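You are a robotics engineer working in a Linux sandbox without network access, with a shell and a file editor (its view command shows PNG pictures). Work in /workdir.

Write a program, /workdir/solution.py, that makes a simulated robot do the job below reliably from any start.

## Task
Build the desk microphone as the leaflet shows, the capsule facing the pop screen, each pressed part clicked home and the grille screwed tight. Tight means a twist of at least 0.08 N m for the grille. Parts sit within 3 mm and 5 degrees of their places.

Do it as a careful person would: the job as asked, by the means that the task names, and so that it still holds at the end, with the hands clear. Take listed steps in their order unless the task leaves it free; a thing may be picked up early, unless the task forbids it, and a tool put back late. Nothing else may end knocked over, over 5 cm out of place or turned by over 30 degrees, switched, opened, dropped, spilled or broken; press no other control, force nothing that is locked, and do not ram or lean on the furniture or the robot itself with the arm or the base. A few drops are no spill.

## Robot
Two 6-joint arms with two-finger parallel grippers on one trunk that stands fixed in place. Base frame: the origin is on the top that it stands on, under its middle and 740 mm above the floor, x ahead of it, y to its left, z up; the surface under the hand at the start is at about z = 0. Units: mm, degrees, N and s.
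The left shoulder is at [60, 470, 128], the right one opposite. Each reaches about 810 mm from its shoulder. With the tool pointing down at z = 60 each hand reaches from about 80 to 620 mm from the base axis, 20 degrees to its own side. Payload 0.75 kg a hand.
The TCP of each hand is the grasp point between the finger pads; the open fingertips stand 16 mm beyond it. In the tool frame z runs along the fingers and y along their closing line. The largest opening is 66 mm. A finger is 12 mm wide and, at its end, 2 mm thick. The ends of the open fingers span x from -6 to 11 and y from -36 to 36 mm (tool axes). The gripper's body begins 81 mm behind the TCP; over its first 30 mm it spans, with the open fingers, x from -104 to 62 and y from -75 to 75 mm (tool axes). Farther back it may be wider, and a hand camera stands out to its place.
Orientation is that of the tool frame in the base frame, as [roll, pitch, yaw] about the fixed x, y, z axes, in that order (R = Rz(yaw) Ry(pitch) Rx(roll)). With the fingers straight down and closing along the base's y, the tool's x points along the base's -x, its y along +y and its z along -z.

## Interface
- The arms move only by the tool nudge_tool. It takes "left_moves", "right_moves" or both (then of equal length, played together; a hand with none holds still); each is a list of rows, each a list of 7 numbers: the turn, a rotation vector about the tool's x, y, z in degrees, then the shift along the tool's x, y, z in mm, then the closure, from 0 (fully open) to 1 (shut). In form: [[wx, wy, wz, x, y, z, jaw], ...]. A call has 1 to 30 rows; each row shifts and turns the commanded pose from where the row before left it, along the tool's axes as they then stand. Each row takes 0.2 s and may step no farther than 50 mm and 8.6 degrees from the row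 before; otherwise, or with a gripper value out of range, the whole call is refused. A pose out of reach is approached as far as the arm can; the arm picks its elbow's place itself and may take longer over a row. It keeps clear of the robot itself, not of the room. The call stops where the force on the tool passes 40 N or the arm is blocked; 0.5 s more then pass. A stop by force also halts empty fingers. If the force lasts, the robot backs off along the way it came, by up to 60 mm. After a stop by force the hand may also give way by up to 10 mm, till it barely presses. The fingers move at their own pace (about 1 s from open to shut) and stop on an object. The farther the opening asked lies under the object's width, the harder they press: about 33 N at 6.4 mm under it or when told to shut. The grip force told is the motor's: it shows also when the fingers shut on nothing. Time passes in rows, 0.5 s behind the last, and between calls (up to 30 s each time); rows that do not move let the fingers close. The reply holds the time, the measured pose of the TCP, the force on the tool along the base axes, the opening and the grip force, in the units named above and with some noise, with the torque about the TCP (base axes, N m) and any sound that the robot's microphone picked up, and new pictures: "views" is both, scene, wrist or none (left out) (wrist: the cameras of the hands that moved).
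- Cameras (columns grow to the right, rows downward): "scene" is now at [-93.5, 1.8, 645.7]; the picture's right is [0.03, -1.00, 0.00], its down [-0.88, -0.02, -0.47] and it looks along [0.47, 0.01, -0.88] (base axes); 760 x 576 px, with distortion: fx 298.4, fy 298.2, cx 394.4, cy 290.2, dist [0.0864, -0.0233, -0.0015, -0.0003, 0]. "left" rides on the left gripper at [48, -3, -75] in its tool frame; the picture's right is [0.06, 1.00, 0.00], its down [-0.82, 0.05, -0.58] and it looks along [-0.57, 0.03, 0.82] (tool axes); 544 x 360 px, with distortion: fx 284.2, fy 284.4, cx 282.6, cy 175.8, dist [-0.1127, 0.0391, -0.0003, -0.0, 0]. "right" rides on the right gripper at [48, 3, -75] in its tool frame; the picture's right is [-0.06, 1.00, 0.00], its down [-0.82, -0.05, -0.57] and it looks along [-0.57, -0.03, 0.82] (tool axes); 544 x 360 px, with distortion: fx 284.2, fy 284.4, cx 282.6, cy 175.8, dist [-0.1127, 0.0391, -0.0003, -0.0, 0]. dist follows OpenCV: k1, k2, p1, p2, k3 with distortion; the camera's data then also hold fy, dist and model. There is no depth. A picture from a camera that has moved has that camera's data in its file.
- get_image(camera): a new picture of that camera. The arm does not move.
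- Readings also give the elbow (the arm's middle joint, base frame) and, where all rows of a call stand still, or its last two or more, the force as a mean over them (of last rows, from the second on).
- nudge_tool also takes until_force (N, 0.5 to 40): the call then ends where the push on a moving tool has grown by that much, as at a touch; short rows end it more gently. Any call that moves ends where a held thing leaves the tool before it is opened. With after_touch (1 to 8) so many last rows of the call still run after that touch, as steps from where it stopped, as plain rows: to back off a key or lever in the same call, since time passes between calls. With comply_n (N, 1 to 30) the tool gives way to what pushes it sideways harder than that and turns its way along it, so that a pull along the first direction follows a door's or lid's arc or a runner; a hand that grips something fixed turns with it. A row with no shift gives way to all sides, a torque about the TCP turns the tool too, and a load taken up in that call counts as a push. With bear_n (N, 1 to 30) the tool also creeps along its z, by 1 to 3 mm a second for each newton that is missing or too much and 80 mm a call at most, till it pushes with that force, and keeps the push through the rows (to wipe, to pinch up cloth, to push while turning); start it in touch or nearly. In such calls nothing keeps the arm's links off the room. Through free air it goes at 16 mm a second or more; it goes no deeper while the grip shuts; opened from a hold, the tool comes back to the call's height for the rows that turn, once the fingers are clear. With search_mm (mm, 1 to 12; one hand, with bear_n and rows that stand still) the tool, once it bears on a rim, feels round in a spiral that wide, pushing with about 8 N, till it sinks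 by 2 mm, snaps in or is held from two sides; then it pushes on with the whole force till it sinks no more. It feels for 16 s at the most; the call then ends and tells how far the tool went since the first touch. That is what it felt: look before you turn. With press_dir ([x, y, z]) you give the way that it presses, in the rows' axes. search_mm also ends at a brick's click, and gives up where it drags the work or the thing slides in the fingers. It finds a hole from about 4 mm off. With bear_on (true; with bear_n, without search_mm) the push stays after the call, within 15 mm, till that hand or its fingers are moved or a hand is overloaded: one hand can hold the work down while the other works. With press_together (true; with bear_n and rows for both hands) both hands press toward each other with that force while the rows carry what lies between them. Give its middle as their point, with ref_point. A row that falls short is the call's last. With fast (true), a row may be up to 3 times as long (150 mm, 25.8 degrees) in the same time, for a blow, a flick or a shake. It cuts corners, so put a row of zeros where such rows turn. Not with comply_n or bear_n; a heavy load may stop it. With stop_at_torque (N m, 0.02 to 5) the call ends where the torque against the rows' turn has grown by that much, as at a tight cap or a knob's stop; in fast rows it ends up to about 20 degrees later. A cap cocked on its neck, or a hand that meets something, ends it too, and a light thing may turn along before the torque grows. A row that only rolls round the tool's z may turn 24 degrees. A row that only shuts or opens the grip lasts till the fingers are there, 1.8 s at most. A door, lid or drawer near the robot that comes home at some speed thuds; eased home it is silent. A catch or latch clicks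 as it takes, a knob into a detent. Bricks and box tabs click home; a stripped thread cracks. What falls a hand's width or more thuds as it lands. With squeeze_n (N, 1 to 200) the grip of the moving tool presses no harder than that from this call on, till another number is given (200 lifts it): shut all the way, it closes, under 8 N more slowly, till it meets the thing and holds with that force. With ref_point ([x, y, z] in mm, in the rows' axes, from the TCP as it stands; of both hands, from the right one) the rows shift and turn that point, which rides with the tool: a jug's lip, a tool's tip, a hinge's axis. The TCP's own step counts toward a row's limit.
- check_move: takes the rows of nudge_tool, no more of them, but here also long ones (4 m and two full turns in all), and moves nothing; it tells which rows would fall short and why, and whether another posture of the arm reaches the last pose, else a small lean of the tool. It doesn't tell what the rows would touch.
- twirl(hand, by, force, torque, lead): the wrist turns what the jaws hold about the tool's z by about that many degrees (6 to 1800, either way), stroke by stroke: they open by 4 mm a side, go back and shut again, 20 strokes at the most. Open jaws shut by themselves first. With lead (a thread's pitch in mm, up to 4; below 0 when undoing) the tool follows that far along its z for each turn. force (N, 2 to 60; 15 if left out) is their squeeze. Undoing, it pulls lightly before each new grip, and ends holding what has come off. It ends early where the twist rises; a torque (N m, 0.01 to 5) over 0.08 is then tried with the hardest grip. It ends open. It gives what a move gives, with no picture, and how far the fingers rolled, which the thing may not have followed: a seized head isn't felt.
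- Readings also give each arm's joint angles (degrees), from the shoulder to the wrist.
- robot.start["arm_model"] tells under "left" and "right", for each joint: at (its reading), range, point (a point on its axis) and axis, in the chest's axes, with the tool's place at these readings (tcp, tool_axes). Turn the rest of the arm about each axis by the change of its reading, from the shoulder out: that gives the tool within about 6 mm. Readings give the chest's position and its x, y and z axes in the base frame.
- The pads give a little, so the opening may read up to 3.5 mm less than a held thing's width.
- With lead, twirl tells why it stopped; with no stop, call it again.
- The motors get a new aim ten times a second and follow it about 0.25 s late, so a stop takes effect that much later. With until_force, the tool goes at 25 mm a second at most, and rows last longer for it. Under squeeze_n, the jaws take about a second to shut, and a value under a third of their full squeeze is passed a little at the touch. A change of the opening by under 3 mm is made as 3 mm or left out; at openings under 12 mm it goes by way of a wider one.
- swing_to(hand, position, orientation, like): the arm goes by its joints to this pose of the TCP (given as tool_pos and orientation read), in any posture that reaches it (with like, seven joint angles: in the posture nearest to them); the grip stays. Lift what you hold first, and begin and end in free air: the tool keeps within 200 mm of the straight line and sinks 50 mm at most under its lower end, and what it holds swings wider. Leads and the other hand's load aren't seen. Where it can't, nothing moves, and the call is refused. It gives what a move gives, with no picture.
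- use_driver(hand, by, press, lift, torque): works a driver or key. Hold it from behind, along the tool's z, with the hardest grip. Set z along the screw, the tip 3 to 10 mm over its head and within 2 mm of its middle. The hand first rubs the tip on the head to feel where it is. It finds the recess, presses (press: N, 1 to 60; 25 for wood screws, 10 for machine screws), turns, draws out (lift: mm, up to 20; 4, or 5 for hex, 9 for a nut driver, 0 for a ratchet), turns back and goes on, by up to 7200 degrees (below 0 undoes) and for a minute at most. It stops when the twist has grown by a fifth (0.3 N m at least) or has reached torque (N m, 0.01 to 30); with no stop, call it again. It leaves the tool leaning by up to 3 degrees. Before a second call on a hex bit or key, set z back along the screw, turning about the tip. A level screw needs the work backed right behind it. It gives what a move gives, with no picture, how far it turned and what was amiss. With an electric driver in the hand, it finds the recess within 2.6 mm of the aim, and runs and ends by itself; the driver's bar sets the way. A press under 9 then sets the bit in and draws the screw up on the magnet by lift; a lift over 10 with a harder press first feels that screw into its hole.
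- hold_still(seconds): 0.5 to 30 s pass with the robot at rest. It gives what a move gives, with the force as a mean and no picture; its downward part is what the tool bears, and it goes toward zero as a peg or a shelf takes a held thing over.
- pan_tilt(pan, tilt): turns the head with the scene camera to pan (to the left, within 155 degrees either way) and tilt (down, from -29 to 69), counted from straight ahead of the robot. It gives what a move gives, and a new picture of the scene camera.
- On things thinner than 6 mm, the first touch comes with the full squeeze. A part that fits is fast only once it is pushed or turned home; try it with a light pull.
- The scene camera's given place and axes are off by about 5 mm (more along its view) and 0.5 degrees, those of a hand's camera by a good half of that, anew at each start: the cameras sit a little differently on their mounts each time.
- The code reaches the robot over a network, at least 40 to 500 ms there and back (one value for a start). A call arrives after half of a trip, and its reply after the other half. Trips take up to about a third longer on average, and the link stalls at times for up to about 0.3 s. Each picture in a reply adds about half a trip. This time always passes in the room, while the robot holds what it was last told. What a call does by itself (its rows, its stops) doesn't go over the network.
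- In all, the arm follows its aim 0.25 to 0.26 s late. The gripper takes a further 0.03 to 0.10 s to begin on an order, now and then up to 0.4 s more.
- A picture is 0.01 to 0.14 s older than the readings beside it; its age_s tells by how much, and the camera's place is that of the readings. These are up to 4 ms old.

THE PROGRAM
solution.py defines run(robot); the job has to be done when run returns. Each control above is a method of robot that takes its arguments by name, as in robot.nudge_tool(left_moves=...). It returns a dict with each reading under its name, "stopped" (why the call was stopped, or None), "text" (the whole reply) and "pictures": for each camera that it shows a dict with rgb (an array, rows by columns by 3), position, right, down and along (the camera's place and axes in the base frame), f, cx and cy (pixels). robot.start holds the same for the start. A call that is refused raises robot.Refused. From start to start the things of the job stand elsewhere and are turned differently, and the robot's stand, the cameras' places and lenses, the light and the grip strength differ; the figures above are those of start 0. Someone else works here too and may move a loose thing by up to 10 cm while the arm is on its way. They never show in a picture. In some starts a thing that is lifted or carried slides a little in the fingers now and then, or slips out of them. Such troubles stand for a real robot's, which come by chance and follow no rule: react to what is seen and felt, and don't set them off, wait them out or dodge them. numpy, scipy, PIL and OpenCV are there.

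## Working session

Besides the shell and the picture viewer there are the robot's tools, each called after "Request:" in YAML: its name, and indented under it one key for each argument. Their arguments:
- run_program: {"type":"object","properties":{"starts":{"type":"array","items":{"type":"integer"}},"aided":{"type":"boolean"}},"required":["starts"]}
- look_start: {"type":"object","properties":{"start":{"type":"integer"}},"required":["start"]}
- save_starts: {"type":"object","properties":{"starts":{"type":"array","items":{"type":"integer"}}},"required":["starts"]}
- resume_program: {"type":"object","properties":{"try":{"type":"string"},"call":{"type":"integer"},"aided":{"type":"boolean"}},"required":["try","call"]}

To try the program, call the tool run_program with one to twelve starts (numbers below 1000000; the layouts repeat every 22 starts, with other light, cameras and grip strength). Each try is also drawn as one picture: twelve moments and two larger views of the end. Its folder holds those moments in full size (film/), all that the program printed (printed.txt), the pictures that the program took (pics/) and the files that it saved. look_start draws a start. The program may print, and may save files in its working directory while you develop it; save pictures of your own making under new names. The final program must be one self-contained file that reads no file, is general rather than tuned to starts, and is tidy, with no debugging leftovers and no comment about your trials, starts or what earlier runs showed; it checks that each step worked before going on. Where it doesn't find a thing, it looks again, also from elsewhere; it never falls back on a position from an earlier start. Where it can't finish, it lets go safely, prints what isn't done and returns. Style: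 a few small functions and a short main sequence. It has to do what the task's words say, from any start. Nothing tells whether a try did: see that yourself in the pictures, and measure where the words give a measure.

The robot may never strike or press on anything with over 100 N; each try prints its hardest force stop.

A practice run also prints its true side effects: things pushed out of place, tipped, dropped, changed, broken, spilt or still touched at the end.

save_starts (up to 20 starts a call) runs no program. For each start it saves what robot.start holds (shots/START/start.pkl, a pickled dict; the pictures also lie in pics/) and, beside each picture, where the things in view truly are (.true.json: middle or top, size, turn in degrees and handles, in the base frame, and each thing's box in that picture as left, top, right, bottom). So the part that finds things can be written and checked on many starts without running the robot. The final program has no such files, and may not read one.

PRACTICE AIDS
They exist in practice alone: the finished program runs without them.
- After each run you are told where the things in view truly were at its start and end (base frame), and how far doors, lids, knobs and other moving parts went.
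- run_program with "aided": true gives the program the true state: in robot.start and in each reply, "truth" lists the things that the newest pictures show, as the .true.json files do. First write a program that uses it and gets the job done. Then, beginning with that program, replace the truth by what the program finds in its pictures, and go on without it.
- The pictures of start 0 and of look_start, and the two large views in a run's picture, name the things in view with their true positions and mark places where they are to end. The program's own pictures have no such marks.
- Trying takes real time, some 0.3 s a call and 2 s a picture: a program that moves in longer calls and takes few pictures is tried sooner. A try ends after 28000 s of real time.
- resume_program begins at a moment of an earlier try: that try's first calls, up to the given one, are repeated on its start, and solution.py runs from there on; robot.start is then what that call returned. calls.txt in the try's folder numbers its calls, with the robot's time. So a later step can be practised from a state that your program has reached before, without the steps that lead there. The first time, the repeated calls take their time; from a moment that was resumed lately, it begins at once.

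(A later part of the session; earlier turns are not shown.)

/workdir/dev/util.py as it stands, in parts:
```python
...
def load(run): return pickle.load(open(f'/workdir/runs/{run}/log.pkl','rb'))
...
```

```bash
cd /workdir; cat src/70_bench.py src/80_plans.py src/85_steps.py; cat dev/harness.py dev/t3.py dev/build.sh
```

```text
# ---------------------------------------------------------------- the bench

POLE = [Solid(116, 0, 14), Solid(92, 0, 82), Solid(44, 0, 700, shift(12) @ turn(Y, -15))]
BASE = [Solid(210, 0, 80), Solid(140, 80, 160)]


class Bench:
    """The two arms and all that stands between them."""

    def __init__(self, robot):
        self.robot, self.belief = robot, Belief()
        self.arms = [Arm(robot, side, self.belief) for side in ('left', 'right')]
        self.foot, self.rack, self.leaflet, self.parts = make_foot(), make_rack(), make_leaflet(), make_parts()
        self.standing = []

    def put(self, thing, spot, sigma):
        """Notes that a thing stands at x, y, yaw."""
        thing.spot = self.belief.unknown(spot, sigma)
        if thing not in self.standing:
            self.standing.append(thing)

    def other(self, arm):
        return self.arms[arm is self.arms[0]]

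    def solids(self, skip=()):
        return [solid for thing in self.standing if thing not in skip
                for solid in moved(thing.shape, thing.pose()) if not solid.mark]

    # keeping clear

    def clearance(self, arm, joints, opening, load=np.zeros((0, 3)), skip=(), tips=0):
        """The smallest gap between the arm and the things, for each of the postures.

        The fingertips and the load count as that much farther from the table as tips says.
        """
        centres, radii = arm.balls(joints, opening, load)
        gap = centres[..., 2] + tips * (radii < 12)
        fixed = POLE + [solid for a in self.arms for solid in moved(BASE, shift(*a.shoulder[:2]))]
        for solid in fixed + self.solids(skip):
            gap = np.minimum(gap, solid.distance(centres))
        return (gap - radii).min(-1)

    def apart(self, arm, joints, opening, load=np.zeros((0, 3))):
        """The smallest gap between the arm in these postures and the other one as it stands."""
        other = self.other(arm)
        (a, ra), (b, rb) = arm.balls(joints, opening, load), other.balls(other.joints, other.opening)
        return (np.linalg.norm(a[..., None, :] - b, axis=-1) - ra[:, None] - rb).min((-1, -2))

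    def route(self, arm, goal, margin=25):
        """A path of joint angles to the goal that keeps clear, by way of raised postures where needed."""
        load = load_points(arm.load, arm.held)

        def gaps(path):
            return np.minimum(self.clearance(arm, path, arm.opening, load), self.apart(arm, path, arm.opening, load))

        ends = np.array([arm.joints, goal])
        tight, checked, refusals = np.minimum(gaps(ends) - 1.5, margin), {}, 0

        def free(a, b):
            key = a.tobytes() + b.tobytes()
            if key not in checked:
                path = np.linspace(a, b, int(abs(b - a).max() / 1.5) + 2)
                away = np.linalg.norm(arm.tool(path)[:, None, :3, 3] - arm.tool(ends)[:, :3, 3], axis=-1)
                checked[key] = (gaps(path) >= np.minimum((tight + 0.15 * away).min(1), margin)).all()
            return checked[key]

        raises = np.array([[0, a, b, 0, -a - b, 0] for a in (0, -5, -12, -22, -36, -50) for b in (0, -10, -25, -45, 15, 35)])
        vias = [[end] + [q for q in (end + raises[1:]).clip(LOWEST + 5, HIGHEST - 5) if np.isfinite(arm.strain(q))] for end in ends]
        ways = [np.array([ends[0], a, b, goal]) for a, b in itertools.product(*vias)]
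        for way in sorted(ways, key=lambda w: np.linalg.norm(np.diff(w, axis=0), axis=1).sum()):
            if free(*way[:2]) and free(*way[2:]) and free(*way[1:3]):
                path = np.vstack([arm.pace(a, b) for a, b in zip(way, way[1:]) if (a != b).any()])
                if not arm.barred(path):
                    return path
                refusals += 1
                if refusals > 12:
                    break
        if margin > 8:
            return self.route(arm, goal, margin / 2)
        raise Trouble(f'the {arm.side} arm finds no clear way')

    def park(self, arm):
        if abs(arm.joints - PARKED)[:3].max() > 15:
            arm.follow(self.route(arm, PARKED))

    def go(self, arm, target, margin=25):
        self.park(self.other(arm))
        arm.follow(self.route(arm, arm.solve(target), margin))

    # looking

    def look(self, arm, thing, picture=None, needed=0.3):
        """Fits a standing thing in the hand's picture and learns from it; gives its pose, or None."""
        picture = picture or arm.picture()
        arm.offsets.loosen([0.03] * 6)
        unknowns = [arm.offsets, arm.flange, thing.spot]

        def model():
            return inv(arm.camera()) @ thing.pose()

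        cover = moved(self.solids([thing]), inv(arm.camera()))
        cover += moved(arm.load.shape, inv(arm.mount) @ arm.held) if arm.load else []
        prior, _, covariance = self.belief.predict(model, unknowns)
        quality, seen, covariance = picture.fit(thing.shape, prior, covariance, cover)
        if quality < needed:
            return None
        self.belief.learn(model, unknowns, seen, covariance)
        return arm.camera() @ seen

    def viewpoints(self, arm, point, distance, slopes=(65, 80), margin=30):
        """Clear tool poses whose camera sees the point past the fingertips, the easiest first, with their costs."""
        sight = turn(Y, -16)[:3, 2] * distance + arm.mount[:3, 3]
        poses = np.array([pose(point) @ turn(Z, a) @ turn(Y, 106 + slope) @ pose(-sight)
                          for a in ANY_TURN for slope in slopes])
        joints = arm.solve(poses)
        cost = arm.strain(joints) + abs(joints - arm.joints).max(-1) / 60
        cost += np.where(self.clearance(arm, joints, arm.opening) < margin, np.inf, 0)
        return [(cost[k], poses[k]) for k in np.argsort(cost) if np.isfinite(cost[k])]


def load_points(part, held):
    """Points on a held part, in the tool frame."""
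    if part is None:
        return np.zeros((0, 3))
    return apply(held, np.vstack([apply(s.frame, s.edges[0][::8]) for s in part.shape if not s.mark]))


# ---------------------------------------------------------------- choosing grasps

BACK_OFF = 45  # how far behind a grasp the hand stops to look
SPARE = 16  # how much wider than a part the fingers open


def stances(bench, arm, part, T, lift, support=None):
    """The costs and tool poses of holding a part at T, by grasp and by turn, coming from behind and going up by lift."""
    grasps, widths, costs = (np.array(column) for column in zip(*part.grasps))
    tools = T @ turn(Z, part.turns) @ grasps[:, None]
    joints = arm.solve(np.array([tools, tools @ shift(z=-BACK_OFF), shift(z=lift) @ tools]))
    cost = arm.strain(joints).max(0) + costs[:, None] / 2 + np.where(np.ptp(joints, axis=0).max(-1) < 40, 0, np.inf)
    for width in np.unique(widths):
        which, opening = np.isfinite(cost) & (widths == width)[:, None], min(width + SPARE, WIDEST)
        touch = bench.clearance(arm, joints[:, which], opening, skip=[part]).min(0)
        room = bench.clearance(arm, joints[:, which], opening, skip=[part, support], tips=20).min(0)
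        cost[which] += np.where(touch > -0.5, 8 * np.maximum(1 - room / 18, 0) ** 2, np.inf)
    return cost, tools


def permitted(arm, tool):
    """Whether the robot lets the hand come to this pose, and a little beyond, without meeting its own body."""
    around = arm.solve(np.array([shift(x, y) @ tool for x, y in ((4, 0), (0, 4), (-4, 0), (0, -4))]))
    above = around[0] * [1, 0, 0, 1, 1, 1] + PARKED * [0, 1, 1, 0, 0, 0]
    path = np.vstack([np.linspace(arm.joints, above, 8)[1:], np.linspace(above, around[0], 6)[1:], around])
    return max(arm.barred(path), default=0) < 0.8


def carries(bench, part, start, goal, lift, supports=(None, None)):
    """The ways for one hand to take a part from start to goal, the easiest first: cost, arm, both tool poses, width."""
    found = []
    for arm in bench.arms:
        (cost_a, tools_a), (cost_b, tools_b) = (stances(bench, arm, part, T, up, support)
                                                for T, up, support in zip((start, goal), (25, lift), supports))
        for g, (_, width, _) in enumerate(part.grasps):
            for a, b in itertools.product(np.argsort(cost_a[g])[:4], np.argsort(cost_b[g])[:3]):
                swing = abs(arm.solve(tools_a[g, a]) - arm.solve(tools_b[g, b])).max() / 200
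                found.append((cost_a[g, a] + cost_b[g, b] + swing, arm, tools_a[g, a], tools_b[g, b], width))
    return sorted((way for way in found if np.isfinite(way[0])), key=lambda way: way[0])


def first_permitted(ways):
    known = {}
    for way in ways[:60]:
        arm = way[1]
        for tool in way[2:4]:
            if (arm, tool.tobytes()) not in known:
                known[arm, tool.tobytes()] = permitted(arm, tool)
        if all(known[arm, tool.tobytes()] for tool in way[2:4]):
            return way
    return None


# ---------------------------------------------------------------- steps

def calibrate(bench, arm):
    """Looks at the foot from three sides."""
    used = []
    for distance in (300, 240, 240):
        views = bench.viewpoints(arm, bench.foot.pose()[:3, 3] + 20 * Z, distance, (55, 70, 85), 45)
        used.append(min(views, key=lambda v: v[0] + sum(
            4 * max(0, 1 - np.linalg.norm(between(T, v[1])[:3]) / 80) for T in used))[1])
        bench.go(arm, used[-1], 45)
        bench.look(arm, bench.foot)


def inspect(bench, thing):
    """Takes a close look at a thing with the hand that gets there most easily."""
    middle = apply(thing.pose(), [thing.middle()])[0]
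    views = [(cost + np.linalg.norm(middle - arm.shoulder) / 60, arm, T) for arm in bench.arms
             for cost, T in bench.viewpoints(arm, middle, 190, (50, 65, 80), 25)[:3]]
    _, arm, T = min(views, key=lambda view: view[0])
    bench.go(arm, T)
    return bench.look(arm, thing)


def check_hold(bench, arm, picture, sigma):
    """Fits the held part in the hand's picture."""
    part, camera = arm.load, inv(arm.mount)
    frame = shift(*PAD) @ inv(shift(*PAD))
    A = np.column_stack([between(arm.held, shift(*PAD) @ twist(0.01 * e) @ shift(*-PAD) @ arm.held) / 0.01 for e in np.eye(6)])
    cover = moved(bench.solids(), inv(arm.camera()))
    quality, seen, _ = picture.fit(part.shape, camera @ arm.held, A * np.square(sigma) @ A.T, cover)
    arm.held = arm.mount @ seen
    return quality


def pick(bench, arm, part, tool, width):
    grasp = inv(part.pose()) @ tool
    if abs(arm.opening - min(width + SPARE + 6, WIDEST)) > 3:
        arm.grip(WIDEST)
    bench.go(arm, tool @ shift(z=-BACK_OFF))
    seen = bench.look(arm, part)
    if seen is None:
        raise Trouble(f'the {part.name} is not where it was')
    tool = part.pose() @ grasp
    arm.jaw = max(1 - (width + SPARE) / WIDEST, 0)
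    arm.line(tool @ shift(z=-12))
    arm.settle(tool @ shift(z=-10), tolerance=1.5, tries=2)
    arm.line(tool)
    arm.settle(tool, tolerance=0.8, tries=4)
    arm.relax()
    arm.grip(0)
    if abs(arm.opening - width + 1.5) > 4:
        raise Trouble(f'the fingers missed the {part.name}')
    arm.load, arm.held = part, inv(arm.tool()) @ part.pose()
    arm.held = shift(y=-(arm.held @ inv(part.pose()) @ tool @ shift(*PAD))[1, 3]) @ arm.held
    bench.standing.remove(part)
    check_hold(bench, arm, arm.picture(), [1, 0.7, 0.7, 1, 0.5, 0.7])
    arm.line(shift(z=25) @ arm.tool())


def fit_on(bench, arm, part, tool):
    """Brings the held part over its seat, lowers it and presses it home."""
    seats = bench.foot.pose() @ part.seat @ turn(Z, part.turns)
    spin = min(part.turns, key=lambda a: np.linalg.norm(between(bench.foot.pose() @ part.seat @ turn(Z, a) @ inv(arm.held), tool)[:3]))

    def target():
        return bench.foot.pose() @ part.seat @ turn(Z, spin) @ inv(arm.held)

    bench.go(arm, shift(z=part.depth + part.above + 18) @ target())
    for height in (part.depth + part.above + 18, part.depth + 6):
        picture = arm.picture()
        check_hold(bench, arm, picture, [0.3, 0.7, 0.3, 0.5, 0.2, 0.5])
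        if bench.look(arm, bench.foot, picture) is None:
            raise Trouble('the foot is not where it was')
        if height > part.depth + 6:
            arm.settle(shift(z=height - 6) @ target(), arm.held[:3, 3], 1.5, 3)
            arm.line(shift(z=part.depth + 6) @ target(), 8)
    arm.line(shift(z=part.depth + 3.5) @ target())
    arm.settle(shift(z=part.depth + 2) @ target(), arm.held[:3, 3], 0.4, 8)
    height = arm.press(target(), arm.held[:3, 3], part.push)
    arm.relax()
    check_hold(bench, arm, arm.picture(), [0.7, 1.5, 0.7, 1, 0.3, 2])
    return height


def let_go(bench, arm):
    arm.relax()
    arm.grip(arm.opening + SPARE)
    arm.load = None
    arm.line(arm.tool() @ shift(z=-BACK_OFF))


def add(bench, part):
    inspect(bench, part)
    way = first_permitted(carries(bench, part, part.pose(), bench.foot.pose() @ part.seat, part.depth + part.above + 18,
                                  (bench.rack, bench.foot)))
    _, arm, start, goal, width = way
    pick(bench, arm, part, start, width)
    fit_on(bench, arm, part, goal)
    let_go(bench, arm)
    bench.foot.shape += moved(part.shape, part.seat)
    arm.grip(WIDEST)
    bench.look(arm, bench.foot)




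# ================================================================ development harness
import pickle, os, sys, time, traceback
sys.path.insert(0, '/workdir/dev')
from draw import draw
np.set_printoptions(precision=2, suppress=True, linewidth=220)
TRUE = {'foot': 'microphone foot', 'rack': 'parts rack', 'leaflet': 'microphone leaflet'}
class Rec:
    def __init__(s, robot):
        s._r = robot; s.start = robot.start; s.Refused = robot.Refused; s.n = 0; s.t = robot.start['time']; s.truth = {}; s.note(robot.start); s.log = []; s.last=robot.start
    def note(s, r):
        for t in r.get('truth') or []: s.truth[t['name']] = t
    def __getattr__(s, n):
        if n.startswith('__'): raise AttributeError(n)
        f = getattr(s._r, n)
        def g(**k):
            r = f(**k); s.n += 1; s.t = r.get('time', s.t); s.note(r); s.last=r
            s.log.append((n, k, {a: b for a, b in r.items() if a != 'pictures'}))
            for key in ('sound', 'sounds', 'heard'):
                if r.get(key): say('   SOUND', r[key])
            return r
        return g
REC = None; FITS = []
LOGF = None
def say(*a):
    global LOGF
    LOGF = LOGF or open('dev.txt', 'w')
    print(f'[{REC.n} {REC.t:.0f}]' if REC else '', *a, file=LOGF, flush=True)
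_fit = Picture.fit
def fit(self, shape, prior, covariance, cover=(), **k):
    t = time.process_time(); out = _fit(self, shape, prior, covariance, cover, **k)
    fr = sys._getframe(1); th = fr.f_locals.get('thing') or fr.f_locals.get('part'); name = getattr(th, 'name', '?')
    say(f'  fit{len(FITS)} {fr.f_code.co_name} {name} q={out[0]:.2f} d', between(prior, out[1]), 'prior', np.sqrt(np.diag(covariance)).round(1), f'{time.process_time()-t:.1f}s')
    im = draw(self, [(shape, out[1], cover)], size=400, pad=20)
    cv2.putText(im, f'{len(FITS)} {name} {out[0]:.2f}', (4, 16), 0, .55, (255, 255, 0), 1, cv2.LINE_AA)
    os.makedirs('fits', exist_ok=True); cv2.imwrite(f'fits/{len(FITS):03d}.jpg', im[..., ::-1])
    FITS.append(dict(name=name, fn=fr.f_code.co_name, png=cv2.imencode('.png', self.rgb)[1], free=np.packbits(self.free), lens=self.lens, dist=self.distortion, camera=self.camera,
                     prior=prior, cov=covariance, out=out, cover=[(c.round,c.half,c.frame,c.bore,c.mark) for c in cover], n=REC.n))
    return out
Picture.fit = fit
def true_spot(thing):
    t = REC.truth[TRUE.get(thing.name, thing.name)]
    return np.array([*t['centre'][:2], t['yaw']])
def true_survey(bench, err=3):
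    rng = np.random.default_rng(1)
    for lay in pickle.load(open('/workdir/dev/layouts.pkl', 'rb')):
        if all(np.abs(np.array(lay[n]['centre']) - t['centre']).max() < 3 for n, t in REC.truth.items() if n in lay):
            for n in lay: REC.truth.setdefault(n, lay[n])
    for th in [bench.foot, bench.rack, bench.leaflet, *bench.parts]:
        if TRUE.get(th.name, th.name) in REC.truth:
            bench.put(th, true_spot(th) + rng.normal(0, err, 3) * [1, 1, .5], [6, 6, 3 if len(th.turns) < 3 or th.name == 'grille' else 0.01])
def wrap(main):
    def run(robot):
        global REC
        REC = Rec(robot)
        try: main(REC)
        except Exception: say(traceback.format_exc()); print(traceback.format_exc()[-600:])
        pickle.dump(FITS, open('fits.pkl', 'wb')); pickle.dump(REC.log, open('calls.pkl', 'wb'))
        print('calls', REC.n, 'time', REC.t, 'cpu', round(time.process_time()))
    return run
Rec.__getstate__ = lambda s: {}
def traced(owner, name, after=None, before=None):
    f = owner[name] if isinstance(owner, dict) else getattr(owner, name)
    def g(*a, **k):
        if before: before(*a, **k)
        r = f(*a, **k)
        if after: after(r, *a, **k)
        return r
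    if isinstance(owner, dict): owner[name] = g
    else: setattr(owner, name, g)
G = globals(); AIM = [None]
def _cmd(r, arm, commands, **k):
    extra = [l for l in arm.reply['text'].split('\n') if not re.match(r'(left_|right_|time|chest|head|left joints|right joints|truth)', l) and l.strip()]
    if AIM[0] is not None:
        T, p = AIM[0]; say('     ', sys._getframe(2).f_code.co_name, 'off', apply(arm.tool(), [p])[0] - apply(T, [p])[0], 'rot', between(T, arm.tool())[:3].round(1), 'F', arm.force, 'op', arm.opening, *extra)
    elif extra and 'views' not in k: say('     ', *extra)
traced(Arm, 'command', _cmd)
def _aim(arm, T, p=PAD, *a, **k): AIM[0] = (T, p)
def _noaim(*a, **k): AIM[0] = None
traced(Arm, 'settle', _noaim, _aim); traced(Arm, 'press', _noaim, lambda arm, T, p, *a, **k: (_aim(arm, T, p), say('    press')))
traced(Arm, 'grip', lambda r, arm, o, **k: say('    grip', o, '->', arm.opening, arm.reply[arm.side + '_grasp_force']))
traced(G, 'first_permitted', lambda w, ways: say('  plan', len(ways), w and (round(w[0], 1), w[1].side, 'tilt', lean(w[2] @ turn(X, 180)).round(), lean(w[3] @ turn(X, 180)).round(), w[1].solve(w[2]).round(), w[1].solve(w[3]).round())))
import glob
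class Pk(pickle.Pickler):
    def persistent_id(s, o):
        if o is REC: return 'REC'
        if isinstance(o, type) and G.get(o.__name__) is o and o.__name__ != 'Rotation': return o.__name__
class Up(pickle.Unpickler):
    def persistent_load(s, n): return G[n]
def checkpoint(bench, k):
    for arm in bench.arms: arm.reply = {a: b for a, b in arm.reply.items() if a != 'pictures'}
    with open(f'ck{k}.pkl', 'wb') as f: Pk(f).dump((bench, k, REC.n))
    say(f'==== {k} {bench.parts[k].name}')
def restore(robot):
    """the newest checkpoint whose arms stand as the robot does now"""
    for path in sorted(glob.glob('/workdir/runs/*/ck*.pkl'), key=os.path.getmtime)[::-1][:400]:
        try: bench, k, n = Up(open(path, 'rb')).load()
        except Exception: continue
        if all(np.abs(np.array(a.reply[a.side + '_tool_pos']) - robot.start[a.side + '_tool_pos']).max() < 3 for a in bench.arms) and abs(max(a.reply['time'] for a in bench.arms) - robot.start['time']) < 3:
            robot.n = n; say('restored', path)
            for old, new in zip([bench.foot, *bench.parts], [make_foot(), *make_parts()]):
                if old in bench.parts[k:]:
                    for key, v in new.__dict__.items():
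                        if key not in ('spot', 'rest'): setattr(old, key, v)
            return bench, k
    raise Exception('no checkpoint')
def main(robot):
    b = Bench(robot); true_survey(b)
    for arm in b.arms: arm.find_mount()
    for arm in b.arms: calibrate(b, arm)
    for k, part in enumerate(b.parts[:8]):
        checkpoint(b, k); add(b, part)
run = wrap(main)
#!/bin/bash
# build.sh [test file]: solution.py = sources + harness + test
cd /workdir; cat src/*.py > solution.py
if [ -n "$1" ]; then cat dev/harness.py "$1" >> solution.py; fi
python3 -m py_compile solution.py && wc -l solution.py
```

```bash
cd /workdir; cat runs/014_start1/dev.txt | cut -c1-260; ls runs/014_start1
```

```text
[3 5]   fit0 look foot q=0.69 d [ 0.44 -3.53 -0.92 18.21 -1.17 -8.95] prior [ 5.1  4.3  5.3 30.9 34.3 27.9] 0.7s
[6 11]   fit1 look foot q=0.66 d [-1.12 -0.52  0.18 -1.47 -2.83  4.1 ] prior [1.3 0.8 0.5 2.9 2.4 3.6] 0.4s
[9 16]   fit2 look foot q=0.62 d [-0.05 -0.04 -0.    0.42 -0.05  0.13] prior [0.5 0.5 0.2 1.2 0.9 0.8] 0.3s
[15 31]   fit3 look foot q=0.63 d [ 2.76 -0.51  0.39  0.71 19.7  13.62] prior [ 4.1  5.1  4.5 35.8 32.1 28.3] 0.8s
[18 36]   fit4 look foot q=0.64 d [ 0.45  0.03  0.37 -0.07  1.55 -1.51] prior [0.6 0.7 0.5 1.9 2.1 2.8] 0.4s
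[21 44]   fit5 look foot q=0.66 d [ 0.1  -0.08 -0.02  0.37  0.18  0.17] prior [0.4 0.5 0.2 1.7 1.3 0.8] 0.3s
[21 44] ==== 0 gain knob
[24 49]   fit6 look gain knob q=0.87 d [ 0.02 -0.01  0.02  1.61 -1.86  0.16] prior [0.3 0.3 0.6 6.4 6.1 1.5] 0.2s
[26 49]   plan 60 (np.float64(0.4), 'right', 'tilt', np.float64(0.0), np.float64(0.0), array([106.,  -4., 139.,   3.,  44.,  -7.]), array([71., 38., 69.,  3., 72., -2.]))
[27 50]     grip 66 -> 65.9 0.1
[30 53]   fit7 look gain knob q=0.68 d [ 0.04  0.02  0.05  0.2  -0.03  0.29] prior [0.3 0.3 0.6 0.6 0.6 1.1] 0.2s
[34 58]     grip 0 -> 22.1 30.5
[35 59]   fit8 check_hold gain knob q=0.62 d [-0.03 -0.03  0.    0.05  0.09  0.25] prior [0.8 0.9 0.7 0.7 0.9 0.7] 0.1s
[39 65]   fit9 check_hold gain knob q=0.62 d [-0.02  0.01  0.    0.19  0.34 -0.15] prior [0.6 0.4 0.3 0.3 0.5 0.5] 0.1s
[39 65]   fit10 look foot q=0.43 d [ 0.06  0.07 -0.05 -0.5  -0.11 -0.26] prior [0.3 0.3 0.2 0.7 0.7 0.8] 0.3s
[40 66]       follow off [ 0.63  0.99 -0.39] rot [-0.4  0.1  0.3] F [0.9 4.7 0.3] op 22.1
[42 68]   fit11 check_hold gain knob q=0.63 d [ 0.01 -0.    0.    0.03  0.06 -0.01] prior [0.6 0.4 0.3 0.3 0.5 0.5] 0.1s
[42 68]   fit12 look foot q=0.46 d [ 0.05  0.05 -0.05 -0.18 -0.13 -0.03] prior [0.2 0.2 0.2 0.5 0.5 0.6] 0.2s
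[44 71]       follow off [0.14 0.15 0.59] rot [ 0.1 -0.2  0. ] F [-0.1  1.3  2. ] op 22.1
[44 71]     press
[45 72]       press off [-0.18 -0.09  9.01] rot [ 0.1 -0.1  0. ] F [0.3 0.7 1.2] op 22.1
[46 73]       press off [-0.23 -0.07  6.98] rot [-0.  -0.2 -0. ] F [0.5 1.9 1.3] op 22.1
[47 74]       press off [-0.17 -0.32  4.19] rot [-0.  -0.1 -0. ] F [0.4 1.4 1.9] op 22.1
[48 75]       press off [-0.08 -0.12  3.19] rot [-0.  -0.1 -0. ] F [-0.1  1.4  1.6] op 22.1
[49 76]       press off [-0.2  -0.32  1.69] rot [-0.  -0.1  0.2] F [0.  1.4 1.5] op 22.1
[50 76]       press off [-0.11 -0.13  0.89] rot [-0.  -0.1  0.1] F [0.5 0.5 2.3] op 22.1
[51 77]       press off [-0.11 -0.13  0.69] rot [-0.  -0.1  0.1] F [ 0.3 -1.2  6.1] op 22.1
[52 78]       press off [-0.11 -0.03  0.59] rot [-0.  -0.1  0.1] F [-1.1 -0.2 11.1] op 22.1
[53 79]    SOUND snap
[53 79]       press off [-0.02  0.26 -0.52] rot [-0.  -0.1  0. ] F [-0.9 -3.8 15.1] op 22.1 heard: snap
[54 80]       press off [-0.02  0.36 -0.52] rot [-0.  -0.1  0.1] F [ 0.   0.  17.4] op 22.1
[55 81]       press off [-0.02  0.39 -0.83] rot [-0.  -0.2  0. ] F [ 0.1  2.8 25.6] op 22.1
[56 82]       press off [-0.12  0.42 -1.24] rot [-0.  -0.3  0. ] F [-0.1  1.5 24.5] op 22.1
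[58 84]   fit13 check_hold gain knob q=0.64 d [ 0.18 -0.14 -0.   -0.02 -0.05  0.41] prior [1.3 1.  0.7 0.6 0.9 2. ] 0.1s
[60 86]     grip 38.1 -> 38.0 0.0
[62 89]     grip 66 -> 65.9 0.1
[63 90]   fit14 look foot q=0.60 d [ 0.06  0.04 -0.03  0.35 -0.2   0.12] prior [0.2 0.2 0.2 0.4 0.5 0.5] 0.3s
[63 90] ==== 1 stem tube
[68 99]   fit15 look stem tube q=0.70 d [ 0.01 -0.07 -0.01 -8.6  -0.41  0.25] prior [0.4 0.4 0.6 6.2 6.2 0.8] 0.2s
[70 99]   plan 60 (np.float64(0.2), 'left', 'tilt', np.float64(0.0), np.float64(0.0), array([ 40.,   5., 126.,  -4.,  50.,   3.]), array([66., 22., 95., -4., 64.,  5.]))
[71 101]     grip 66 -> 65.9 0.1
[74 103]   fit16 look stem tube q=0.55 d [ 0.04 -0.05 -0.02  0.   -0.15  0.22] prior [0.3 0.4 0.6 0.6 0.6 0.7] 0.2s
[77 108]       follow off [-0.01  1.05 -0.22] rot [-0.1 -0.   0.2] F [ 2.3 -2.7 -1.3] op 38.0
[78 109]       follow off [-1.42  0.93 -0.74] rot [-0.1  0.4  0. ] F [-0.5  1.7  0.7] op 38.0
[79 110]       follow off [ 0.66 -0.48  1.33] rot [-0.  -0.5 -0. ] F [ 1.  -0.9 -1.7] op 38.0
[80 111]       follow off [0.03 0.68 0.34] rot [ 0.2 -0.  -0. ] F [-2.5  1.7 -0.2] op 38.0
[82 113]     grip 0 -> 21.0 29.5
[83 114]   fit17 check_hold stem tube q=0.42 d [ 0.13 -0.03  0.   -0.11 -0.02  0.34] prior [1.  0.7 0.7 1.  0.6 0.7] 0.2s
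[87 119]   fit18 check_hold stem tube q=0.45 d [-0.    0.01  0.    0.07 -0.02  0.14] prior [0.3 0.7 0.3 0.5 0.2 0.5] 0.2s
[87 119]   fit19 look foot q=0.59 d [ 0.03  0.04 -0.02 -0.39 -0.24  0.21] prior [0.3 0.3 0.2 0.7 0.9 0.8] 0.3s
[89 122]   fit20 check_hold stem tube q=0.48 d [-0.    0.03  0.    0.04 -0.01  0.16] prior [0.3 0.7 0.3 0.5 0.2 0.5] 0.1s
[89 122]   fit21 look foot q=0.59 d [ 0.02 -0.01  0.01  0.29 -0.1   0.04] prior [0.3 0.2 0.2 0.5 0.5 0.6] 0.1s
[91 125]       follow off [-0.69 -0.25  0.22] rot [-0.1  0.1 -0.2] F [ 0.2 -0.5  1.7] op 21.0
[92 126]       follow off [ 0.06  0.04 -0.98] rot [-0.2  0.   0.2] F [ 0.7 -3.1  0. ] op 21.0
[92 126]     press
[93 126]       press off [ 0.87  0.49 53.13] rot [-0.1  0.  -0. ] F [ 0.6 -1.2  1.4] op 21.0
[94 127]       press off [-0.12  0.2  50.23] rot [-0.1  0.1 -0.3] F [ 0.4 -0.8  1.5] op 21.0
[95 128]       press off [ 0.34  0.26 45.33] rot [ 0.   0.  -0.1] F [ 0.6 -1.7  0.6] op 21.0
[96 129]       press off [ 0.57 -0.2  37.83] rot [ 0.1 -0.1  0.2] F [-0.6 -1.3  1.1] op 21.0
[97 130]       press off [ 0.34 -0.16 31.2 ] rot [0.  0.  0.2] F [-0.2 -1.2  1.4] op 21.0
[98 131]       press off [-0.02  0.02 23.58] rot [ 0.  -0.1  0.1] F [ 1.5 -0.3  1.7] op 21.0
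[99 132]       press off [ 0.26 -0.54 16.55] rot [-0.  0.  0.] F [ 1.1 -0.8  1.3] op 21.0
[100 133]       press off [ 0.27 -0.52  9.92] rot [-0.   0.  -0.2] F [ 2.1 -0.1  0.8] op 21.0
[101 134]       press off [ 0.57 -0.71  4.6 ] rot [-0.1  0.   0.1] F [1.  0.4 1.5] op 21.0
[102 135]       press off [ 0.38 -0.57  2.19] rot [-0.1  0.1  0.1] F [ 0.  -0.4  1.2] op 21.0
[103 136]       press off [ 0.3 -0.5 -0.2] rot [0.  0.1 0.1] F [ 0.7 -1.3  1.2] op 21.0
[104 136]       press off [ 0.22 -0.5  -1.61] rot [0.  0.1 0. ] F [-0.2  1.1  9.2] op 21.0
[105 137]       press off [ 0.33 -0.5  -1.71] rot [0.  0.1 0. ] F [-0.2  2.8 14.3] op 21.0
[106 138]       press off [ 0.39 -0.56 -1.7 ] rot [ 0.  -0.1  0. ] F [-0.2  0.8 17. ] op 21.0
[108 140]   fit22 check_hold stem tube q=0.00 d [0. 0. 0. 0. 0. 0.] prior [0.7 1.5 0.7 1.1 0.4 2. ] 0.0s
[110 142]     grip 37.0 -> 37.0 0.0
[112 145]     grip 66 -> 65.9 0.1
[113 146]   fit23 look foot q=0.59 d [ 0.07 -0.02  0.09  0.08  0.11 -0.32] prior [0.3 0.2 0.2 0.5 0.5 0.5] 0.4s
[113 146] ==== 2 rubber damper
[116 150]   fit24 look rubber damper q=0.83 d [-0.   -0.   -0.02 -5.26  0.32  0.48] prior [0.2 0.3 0.5 6.2 6.1 1.2] 0.3s
[118 150]   plan 60 (np.float64(0.7), 'left', 'tilt', np.float64(0.0), np.float64(0.0), array([ 62., -20., 156.,  -4.,  46., -31.]), array([66., 21., 93., -4., 67.,  5.]))
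[119 152]     grip 66 -> 65.9 0.2
[122 155]   fit25 look rubber damper q=0.77 d [ 0.   -0.   -0.    0.26 -0.08  0.5 ] prior [0.2 0.2 0.5 0.5 0.5 0.9] 0.0s
[125 159]       follow off [ 0.93  0.8  -0.41] rot [-0.   0.1 -0.5] F [-0.8  5.4 10. ] op 54.2
[126 160]       follow off [-0.2  -1.02  1.14] rot [-0.2 -0.3  0.4] F [ 1.3 -0.6 -3.6] op 54.0
[127 161]       follow off [ 0.51 -0.43  0.63] rot [-0.  -0.1 -0.1] F [-0.4  1.   0.5] op 54.0
[129 163]     grip 0 -> 32.3 30.2
[129 163] Traceback (most recent call last):
  File "solution.py", line 1038, in run
    try: main(REC)
         ~~~~^^^^^
  File "solution.py", line 1094, in main
    checkpoint(b, k); add(b, part)
                      ~~~^^^^^^^^^
  File "solution.py", line 974, in add
    pick(bench, arm, part, start, width)
    ~~~~^^^^^^^^^^^^^^^^^^^^^^^^^^^^^^^^
  File "solution.py", line 929, in pick
    raise Trouble(f'the fingers missed the {part.name}')
<run_path>.Trouble: the fingers missed the rubber damper

calls.pkl
calls.txt
ck0.pkl
ck1.pkl
ck2.pkl
dev.txt
film
film.png
fits
fits.pkl
pics
printed.txt
solution.py
```

```bash
cd /workdir; cat runs/014_start9/dev.txt | cut -c1-260 | tail -70; cat runs/014_start1/printed.txt; cat runs/014_start1/calls.txt | tail -30
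```

```text
[5 8]   fit0 look foot q=0.70 d [ 0.48 -2.93  4.29 22.39 -1.19  5.73] prior [ 4.2  5.   5.4 35.4 34.7 23.3] 0.7s
[8 14]   fit1 look foot q=0.66 d [ 0.37 -0.02 -0.04  0.16 -1.34 -0.16] prior [0.8 0.6 0.3 2.  2.3 1.8] 0.4s
[11 20]   fit2 look foot q=0.62 d [ 0.08  0.08  0.02 -0.33  0.39 -0.12] prior [0.5 0.5 0.2 1.6 0.9 0.8] 0.3s
[17 35]   fit3 look foot q=0.63 d [ 0.67 -0.05 -1.47  1.86  4.9  -1.87] prior [ 4.2  5.   4.7 34.1 32.7 25.6] 0.7s
[20 41]   fit4 look foot q=0.56 d [-0.31 -0.13  0.04  1.04 -0.83 -1.37] prior [0.6 0.8 0.4 2.1 2.  2.6] 0.4s
[23 49]   fit5 look foot q=0.64 d [ 0.01  0.15 -0.01 -0.65 -0.1  -0.06] prior [0.5 0.5 0.3 1.8 1.4 1. ] 0.3s
[23 49] ==== 0 gain knob
[26 54]   fit6 look gain knob q=0.93 d [ 0.   -0.01  0.06 -0.31 -3.83  0.03] prior [0.3 0.3 0.7 6.6 6.5 0.8] 0.2s
[28 54]   plan 99 (np.float64(0.2), 'right', 'tilt', np.float64(0.0), np.float64(0.0), array([102.,  12., 117.,  -1.,  50., -34.]), array([83., 31., 81., -1., 67., -8.]))
[29 56]     grip 66 -> 66.0 0.0
[32 62]   fit7 look gain knob q=0.74 d [ 0.08 -0.    0.11  0.05 -0.44  0.27] prior [0.3 0.3 0.7 0.7 0.8 0.7] 0.2s
[34 65]       follow off [-0.63 -0.74 -1.08] rot [-0.1  0.2 -0. ] F [-0.2  0.3  1.9] op 39.0
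[37 68]     grip 0 -> 22.0 33.2
[38 69]   fit8 check_hold gain knob q=0.56 d [ 0.11 -0.08 -0.   -0.11 -0.17  0.15] prior [0.8 0.9 0.7 0.7 0.9 0.7] 0.2s
[42 77]   fit9 check_hold gain knob q=0.61 d [ 0.1  -0.06 -0.    0.02  0.04  0.04] prior [0.6 0.4 0.3 0.3 0.5 0.5] 0.1s
[42 77]   fit10 look foot q=0.82 d [-0.01 -0.04 -0.01 -0.18  0.12 -0.27] prior [0.2 0.3 0.2 0.8 0.7 0.8] 0.2s
[43 79]       follow off [0.41 0.37 0.01] rot [-0.5 -0.2 -0. ] F [-0.2  0.2  1. ] op 22.0
[45 81]   fit11 check_hold gain knob q=0.63 d [ 0.1  -0.06 -0.    0.02  0.03  0.04] prior [0.6 0.4 0.3 0.3 0.5 0.5] 0.1s
[45 81]   fit12 look foot q=0.91 d [-0.   -0.03 -0.    0.04  0.17 -0.17] prior [0.2 0.3 0.2 0.6 0.5 0.6] 0.2s
[47 84]       follow off [ 0.39 -0.59 -1.27] rot [0.2 0.2 0.1] F [ 0.3  4.3 -0.5] op 22.0
[48 85]       follow off [-0.21  0.01  0.05] rot [-0.1  0.2 -0. ] F [ 0.6  2.4 -0.6] op 22.0
[48 85]     press
[49 86]       press off [-0.16 -0.49  7.12] rot [-0.  -0.1  0.1] F [-0.8  2.5  3.6] op 22.0
[50 87]       press off [-0.06  0.14  5.52] rot [-0.  -0.2  0.1] F [1.1 1.4 2.2] op 22.0
[51 88]       press off [ 0.05 -0.05  3.81] rot [-0.  -0.2  0.1] F [-1.1 -0.8  1.7] op 22.0
[52 89]       press off [-0.25  0.09  2.72] rot [-0.  -0.  -0.1] F [ 0.5 -1.8  0.8] op 22.0
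[53 90]       press off [-0.18 -0.11  1.72] rot [-0.1 -0.  -0.1] F [0.3 0.  1.9] op 22.0
[54 91]       press off [-0.24 -0.01  0.71] rot [-0.  -0.  -0.1] F [-0.9  0.   1.4] op 22.0
[55 92]       press off [-0.24 -0.01  0.41] rot [-0.  -0.  -0.1] F [-0.1  0.8  4.7] op 22.0
[56 92]       press off [-0.24  0.13  0.21] rot [-0.  -0.1 -0.1] F [ 0.1  0.8 14.4] op 22.0
[57 93]    SOUND snap
[57 93]       press off [-0.03  0.09 -0.5 ] rot [-0.  -0.3 -0.2] F [ 0.9  5.3 18.4] op 22.0 heard: snap
[58 94]       press off [-0.03  0.09 -0.6 ] rot [-0.  -0.3 -0.2] F [-0.6 -5.7 14.3] op 22.0
[59 95]       press off [-0.03  0.06 -0.6 ] rot [-0.  -0.2 -0.2] F [-0.3 -2.7 18. ] op 22.0
[60 96]       press off [-0.03  0.19 -1.51] rot [-0.  -0.3 -0.2] F [ 0.6  5.3 22.5] op 22.0
[61 97]       press off [-0.03  0.19 -1.81] rot [-0.  -0.3 -0.2] F [-0.2 -1.6 21.7] op 21.8
[63 99]   fit13 check_hold gain knob q=0.58 d [ 0.31 -0.16  0.   -0.08 -0.15  0.91] prior [1.3 1.  0.7 0.6 0.9 2. ] 0.1s
[65 102]     grip 37.8 -> 37.8 0.2
[67 105]     grip 66 -> 65.8 0.1
[68 106]   fit14 look foot q=0.68 d [ 0.06 -0.01  0.02  0.07 -0.23 -0.04] prior [0.2 0.3 0.2 0.6 0.5 0.5] 0.3s
[68 106] ==== 1 stem tube
[73 117]   fit15 look stem tube q=0.68 d [ 0.01 -0.05  0.05  4.33  0.31  0.11] prior [0.3 0.4 0.6 6.5 6.2 1.6] 0.2s
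[75 117]   plan 60 (np.float64(0.4), 'left', 'tilt', np.float64(0.0), np.float64(0.0), array([ 63.,  -8., 142.,   0.,  44.,  -4.]), array([82., 38., 68.,  0., 72., -2.]))
[76 118]     grip 66 -> 66.0 0.0
[79 122]   fit16 look stem tube q=0.01 d [ 0.   -0.    0.    0.01 -0.01 -0.  ] prior [0.3 0.3 0.7 0.5 0.7 1. ] 0.2s
[79 122] Traceback (most recent call last):
  File "solution.py", line 1038, in run
    try: main(REC)
         ~~~~^^^^^
  File "solution.py", line 1094, in main
    checkpoint(b, k); add(b, part)
                      ~~~^^^^^^^^^
  File "solution.py", line 974, in add
    pick(bench, arm, part, start, width)
    ~~~~^^^^^^^^^^^^^^^^^^^^^^^^^^^^^^^^
  File "solution.py", line 919, in pick
    raise Trouble(f'the {part.name} is not where it was')
<run_path>.Trouble: the stem tube is not where it was

Traceback (most recent call last):
  File "solution.py", line 1038, in run
    try: main(REC)
         ~~~~^^^^^
  File "solution.py", line 1094, in main
    checkpoint(b, k); add(b, part)
                      ~~~^^^^^^^^^
  File "solution.py", line 974, in add
    pick(bench, arm, part, start, width)
    ~~~~^^^^^^^^^^^^^^^^^^^^^^^^^^^^^^^^
  File "solution.py", line 929, in pick
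    raise Trouble(f'the fingers missed the {part.name}')
<run_path>.Trouble: the fingers missed the rubber damper

calls 129 time 163.3 cpu 10
100 132.9 s nudge_tool
101 133.8 s nudge_tool
102 134.7 s nudge_tool
103 135.6 s nudge_tool
104 136.4 s nudge_tool
105 137.4 s nudge_tool
106 138.3 s nudge_tool
107 139.2 s nudge_tool
108 140.1 s nudge_tool
109 141.1 s nudge_tool
110 142.2 s nudge_tool
111 143.8 s nudge_tool
112 145.2 s nudge_tool
113 146.1 s nudge_tool
114 146.8 s check_move
115 149.4 s nudge_tool
116 150.3 s nudge_tool
117 151.0 s check_move
118 151.2 s check_move
119 152.0 s nudge_tool
120 152.2 s check_move
121 154.3 s nudge_tool
122 155.2 s nudge_tool
123 156.8 s nudge_tool
124 158.1 s nudge_tool
125 159.1 s nudge_tool
126 160.2 s nudge_tool
127 161.3 s nudge_tool
128 162.2 s nudge_tool
129 163.3 s nudge_tool
```

```bash
cd /workdir; python3 - <<'E'
import pickle
L=pickle.load(open('runs/014_start1/calls.pkl','rb'))
n,k,r=L[52]
print({a:b for a,b in r.items() if a not in('truth',)})
print(r['truth'])
E
ls tmp pics start0/pics; cat dev/load.py; cat dev/fits.py dev/draw.py dev/util.py
```

```text
{'stopped': None, 'text': "time: 79.2\nleft_tool_pos: [333.4, 472.9, 305.5]\nleft_orientation: [-178.6, -0.5, -179.5]\nleft_contact_force: [1.5, -1.0, 0.4]\nleft_moment: [0.0, -0.01, -0.01]\nleft_opening: 65.9\nleft_grasp_force: 0.0\nleft_joint angles: [-1.6, -14.2, 0.0, 90.4, 1.4, 104.3, -0.8]\nleft_elbow: [44.1, 470.1, 433.1]\nright_tool_pos: [220.0, 28.9, 42.8]\nright_orientation: [177.4, 1.6, -107.9]\nright_contact_force: [-0.9, -3.8, 15.1]\nright_moment: [-0.04, 0.01, -0.03]\nright_opening: 22.1\nright_grasp_force: 30.3\nright_joint angles: [71.2, 37.8, 0.0, 68.9, 2.8, 71.8, -1.8]\nright_elbow: [133.9, -251.0, 328.2]\nright joints allow a turn about the tool's z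 of: [170.0, -170.0]\nchest position: [-0.0, -0.0, 127.9]\nchest axes: [[1.0, 0.0, 0.0001], [0.0, 1.0, 0.0], [-0.0001, 0.0, 1.0]]\nhead pan, tilt: [-5.2, 68.8]\nheard: snap", 'time': 79.2, 'left_tool_pos': [333.4, 472.9, 305.5], 'left_orientation': [-178.6, -0.5, -179.5], 'left_contact_force': [1.5, -1.0, 0.4], 'left_moment': [0.0, -0.01, -0.01], 'left_opening': 65.9, 'left_grasp_force': 0.0, 'left_joint angles': [-1.6, -14.2, 0.0, 90.4, 1.4, 104.3, -0.8], 'left_elbow': [44.1, 470.1, 433.1], 'right_tool_pos': [220.0, 28.9, 42.8], 'right_orientation': [177.4, 1.6, -107.9], 'right_contact_force': [-0.9, -3.8, 15.1], 'right_moment': [-0.04, 0.01, -0.03], 'right_opening': 22.1, 'right_grasp_force': 30.3, 'right_joint angles': [71.2, 37.8, 0.0, 68.9, 2.8, 71.8, -1.8], 'right_elbow': [133.9, -251.0, 328.2], "right joints allow a turn about the tool's z of": [170.0, -170.0], 'chest position': [-0.0, -0.0, 127.9], 'chest axes': [[1.0, 0.0, 0.0001], [0.0, 1.0, 0.0], [-0.0001, 0.0, 1.0]], 'head pan, tilt': [-5.2, 68.8], 'heard': 'snap'}
[{'name': 'microphone foot', 'centre': [212.0, 55.0, 37.0], 'size': [180.0, 110.0, 74.0], 'yaw': 43.0, 'tilt': 0, 'foot_top_z': [0.0, 74.0]}, {'name': 'stem tube', 'centre': [298.0, 278.0, 15.0], 'size': [22.0, 22.0, 29.0], 'yaw': 143.0, 'tilt': 0, 'foot_top_z': [0.0, 29.0]}, {'name': 'rubber damper', 'centre': [135.0, 333.0, 6.0], 'size': [38.0, 38.0, 12.0], 'yaw': 132.0, 'tilt': 0, 'foot_top_z': [0.0, 12.0]}, {'name': 'brass band', 'centre': [194.0, 214.0, 5.0], 'size': [53.0, 53.0, 10.0], 'yaw': 45.0, 'tilt': 0, 'foot_top_z': [0.0, 10.0]}, {'name': 'body sleeve', 'centre': [4.0, 144.0, 32.0], 'size': [50.0, 50.0, 63.0], 'yaw': 9.0, 'tilt': 0, 'foot_top_z': [0.0, 63.0]}, {'name': 'gain knob', 'centre': [225.0, 23.0, 29.0], 'size': [23.0, 23.0, 17.0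], 'yaw': -166.0, 'tilt': 0, 'foot_top_z': [20.0, 37.0]}, {'name': 'bottom cup', 'centre': [106.0, 224.0, 13.0], 'size': [50.0, 50.0, 26.0], 'yaw': 67.0, 'tilt': 0, 'foot_top_z': [0.0, 26.0]}, {'name': 'circuit board', 'centre': [320.0, -236.0, 37.0], 'size': [12.0, 26.0, 62.0], 'yaw': -114.0, 'tilt': 0, 'foot_top_z': [6.0, 69.0]}, {'name': 'capsule deck', 'centre': [340.0, -131.0, 12.0], 'size': [50.0, 50.0, 24.0], 'yaw': -20.0, 'tilt': 0, 'foot_top_z': [0.0, 24.0]}, {'name': 'capsule', 'centre': [66.0, -120.0, 6.0], 'size': [12.0, 32.0, 45.0], 'yaw': -60.0, 'tilt': 90, 'foot_top_z': [0.0, 12.0]}, {'name': 'grille', 'centre': [162.0, -178.0, 25.0], 'size': [50.0, 50.0, 65.0], 'yaw': 78.0, 'tilt': 90, 'foot_top_z': [0.0, 50.0]}, {'name': 'pop screen', 'centre': [279.0, -332.0, 109.0], 'size': [14.0, 93.0, 206.0], 'yaw': -114.0, 'tilt': 0, 'foot_top_z': [6.0, 212.0]}, {'name': 'microphone leaflet', 'centre': [506.0, 80.0, 133.0], 'size': [420.0, 193.0, 265.0], 'yaw': -91.0, 'tilt': 0, 'foot_top_z': [0.0, 265.0]}, {'name': 'parts rack', 'centre': [299.0, -287.0, 10.0], 'size': [150.0, 60.0, 20.0], 'yaw': -114.0, 'tilt': 0, 'foot_top_z': [0.0, 20.0]}]
pics:

start0/pics:
000_left.json
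000_left.png
000_right.json
000_right.png
000_scene.json
000_scene.png

tmp:
D.pkl
a.png
b.png
d1.py
d2.py
d3.py
e1.py
e2.py
f1.py
f2.py
f3.py
g1.py
g2.py
k1.py
m1.png
m2.png
mock
mockfix.py
mont.py
p1.py
p2.py
probe.pkl
s1.py
v1.py
v2.py
import sys,glob,pickle; sys.path.insert(0,'/workdir/dev')
from util import *
from mock import Mock
for f in sorted(glob.glob('/workdir/src/*.py')): exec(compile(open(f).read(),f,'exec'))
np.set_printoptions(precision=2, suppress=True, linewidth=200)
from draw import draw
LAY=pickle.load(open('/workdir/dev/layouts.pkl','rb'))
def repic(f):
    c=f['camera']; L=f['lens']
    p=Picture(dict(rgb=cv2.imdecode(f['png'],1),right=c[:3,0],down=c[:3,1],along=c[:3,2],position=c[:3,3],f=L[0,0],fy=L[1,1],cx=L[0,2],cy=L[1,2],dist=f['dist']))
    p.free=np.unpackbits(f['free'])[:p.free.size].reshape(p.free.shape); return p
def recover(f):
    out=[]
    for rnd,half,frame,bore,mark in f['cover']:
        s=object.__new__(Solid); s.round,s.half,s.frame,s.bore,s.mark=rnd,half,frame,bore,mark; out.append(s)
    return out
def fits(*runs): return [f for r in runs for d in glob.glob(f'/workdir/runs/{r}*') for f in pickle.load(open(d+'/fits.pkl','rb'))]
from scipy.spatial import cKDTree
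def bundle(make,d,F,fixed=(),its=6,cov=None,show=None):
    d=np.array(d,float); free=[k for k in range(len(d)) if k not in fixed]
    views=[[repic(f),f['out'][1],f['cov'] if cov is None else cov,f['prior'],recover(f)] for f in F]
    for it in range(its):
        A=np.eye(len(free))*.3; b=np.zeros(len(free)); Q=[]
        sh=make(*d); alt=[make(*(d+1e-3*np.eye(len(d))[k])) for k in free]
        for v in views:
            pic,T,C,P,cv=v
            q,T,_=pic.refine(sh,T,P,C,(4,3,2,1.5,1.2) if it in (0,2) else (2,1.5,1.2),cv); v[1]=T; Q.append(q)
            p,uv,n,w0=pic.trace(sh,T,cv)
            if len(p)<10 or q<.25: continue
            sp=1.5 if it>1 else 3
            off,st=pic.nearest_edges(uv,n,sp); w=w0*st/(1+(off/sp)**2)**2
            J=np.einsum('ni,nij->nj',n,pic.motion(T,p)); D=[]
            for a in alt:
                p2=outline(a,inv(T)[:3,3])[0]; dist,k=cKDTree(p2).query(p)
                D.append(np.where(dist<.005,((pic.project(apply(T,p2[k]))-uv)*n).sum(1)/1e-3,0))
            D=np.array(D).T; Hi=inv(J.T*w@J+4*inv(C)); r=off-J@Hi@(J.T*w@off-4*inv(C)@between(P,T)); D2=D-J@Hi@(J.T*w@D)
            A+=D.T*w@D2; b+=D.T*w@r
        d[free]+=np.linalg.solve(A,b)
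    import inspect
    print(', '.join(f'{n}={x:.2f}' for n,x in zip(inspect.signature(make).parameters,d)),'| q',np.mean(Q).round(2),np.min(Q).round(2))
    return [draw(v[0],[(make(*d),v[1],v[4])],size=330,pad=8) for v in views],d,views
import sys,glob; sys.path.insert(0,'/workdir/dev')
from util import *
run=glob.glob(f'/workdir/runs/{sys.argv[1]}*')[0]; fs=sorted(glob.glob(run+'/fits/*.jpg'))
idx=eval(sys.argv[2]) if len(sys.argv)>2 else range(len(fs)); n=int(sys.argv[3]) if len(sys.argv)>3 else 6; sz=int(sys.argv[4]) if len(sys.argv)>4 else 270
ims=[cv2.imread(fs[k]) for k in idx if k<len(fs)]
grid([cv2.resize(i,None,fx=sz/400,fy=sz/400,interpolation=cv2.INTER_AREA) for i in ims],n,rgb=False)
import cv2, numpy as np
def draw(pic, items, scale=2, pad=25, g=0.6, size=None, flip=True):
    im = (255 * (pic.rgb / 255.) ** g).astype(np.uint8)
    im = np.where(pic.free[..., None] > 0, im, im * [1, .8, .8]).astype(np.uint8)
    U=[pic.trace(*it)[1] for it in items]; A=np.concatenate(U+[np.zeros((0,2))]); H,W=im.shape[:2]
    if pad is None or len(A)<3: lo,hi=np.array([0,0]),np.array([W,H])
    else:
        c=(A.min(0)+A.max(0))/2; h=max((A.max(0)-A.min(0)).max()/2+pad,30)
        lo=np.maximum(c-h,0).astype(int); hi=np.minimum(c+h,[W,H]).astype(int)
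    im=im[lo[1]:hi[1],lo[0]:hi[0]]
    if size: scale=size/max(im.shape[:2])
    im = cv2.resize(im, None, fx=scale, fy=scale, interpolation=cv2.INTER_CUBIC)
    for k, uv in enumerate(U):
        for a in (uv-lo + .5) * scale - .5:
            cv2.circle(im, tuple(int(x) for x in np.round(a * 16)), 14, [(0, 255, 0), (255, 0, 255), (255, 255, 0), (0, 255, 255)][k % 4], -1, cv2.LINE_AA, 4)
    return np.ascontiguousarray(im[::-1,::-1]) if flip else im
import pickle,cv2,numpy as np
def load(run): return pickle.load(open(f'/workdir/runs/{run}/log.pkl','rb'))
def pics(L): return [(i,c,p,r) for i,(n,k,r) in enumerate(L) for c,p in (r.get('pictures') or {}).items()]
def grid(ims,n,name='/workdir/tmp/a.png',rgb=True):
    h=max(i.shape[0] for i in ims); w=max(i.shape[1] for i in ims)
    ims=[cv2.copyMakeBorder(np.ascontiguousarray(i),0,h-i.shape[0],0,w-i.shape[1],cv2.BORDER_CONSTANT) for i in ims]
    while len(ims)%n: ims.append(np.zeros_like(ims[0]))
    im=np.vstack([np.hstack(ims[k:k+n]) for k in range(0,len(ims),n)])
    cv2.imwrite(name,im[:,:,::-1] if rgb else im)
def gam(im,g=0.6): return (255*(im/255.)**g).astype(np.uint8)
```

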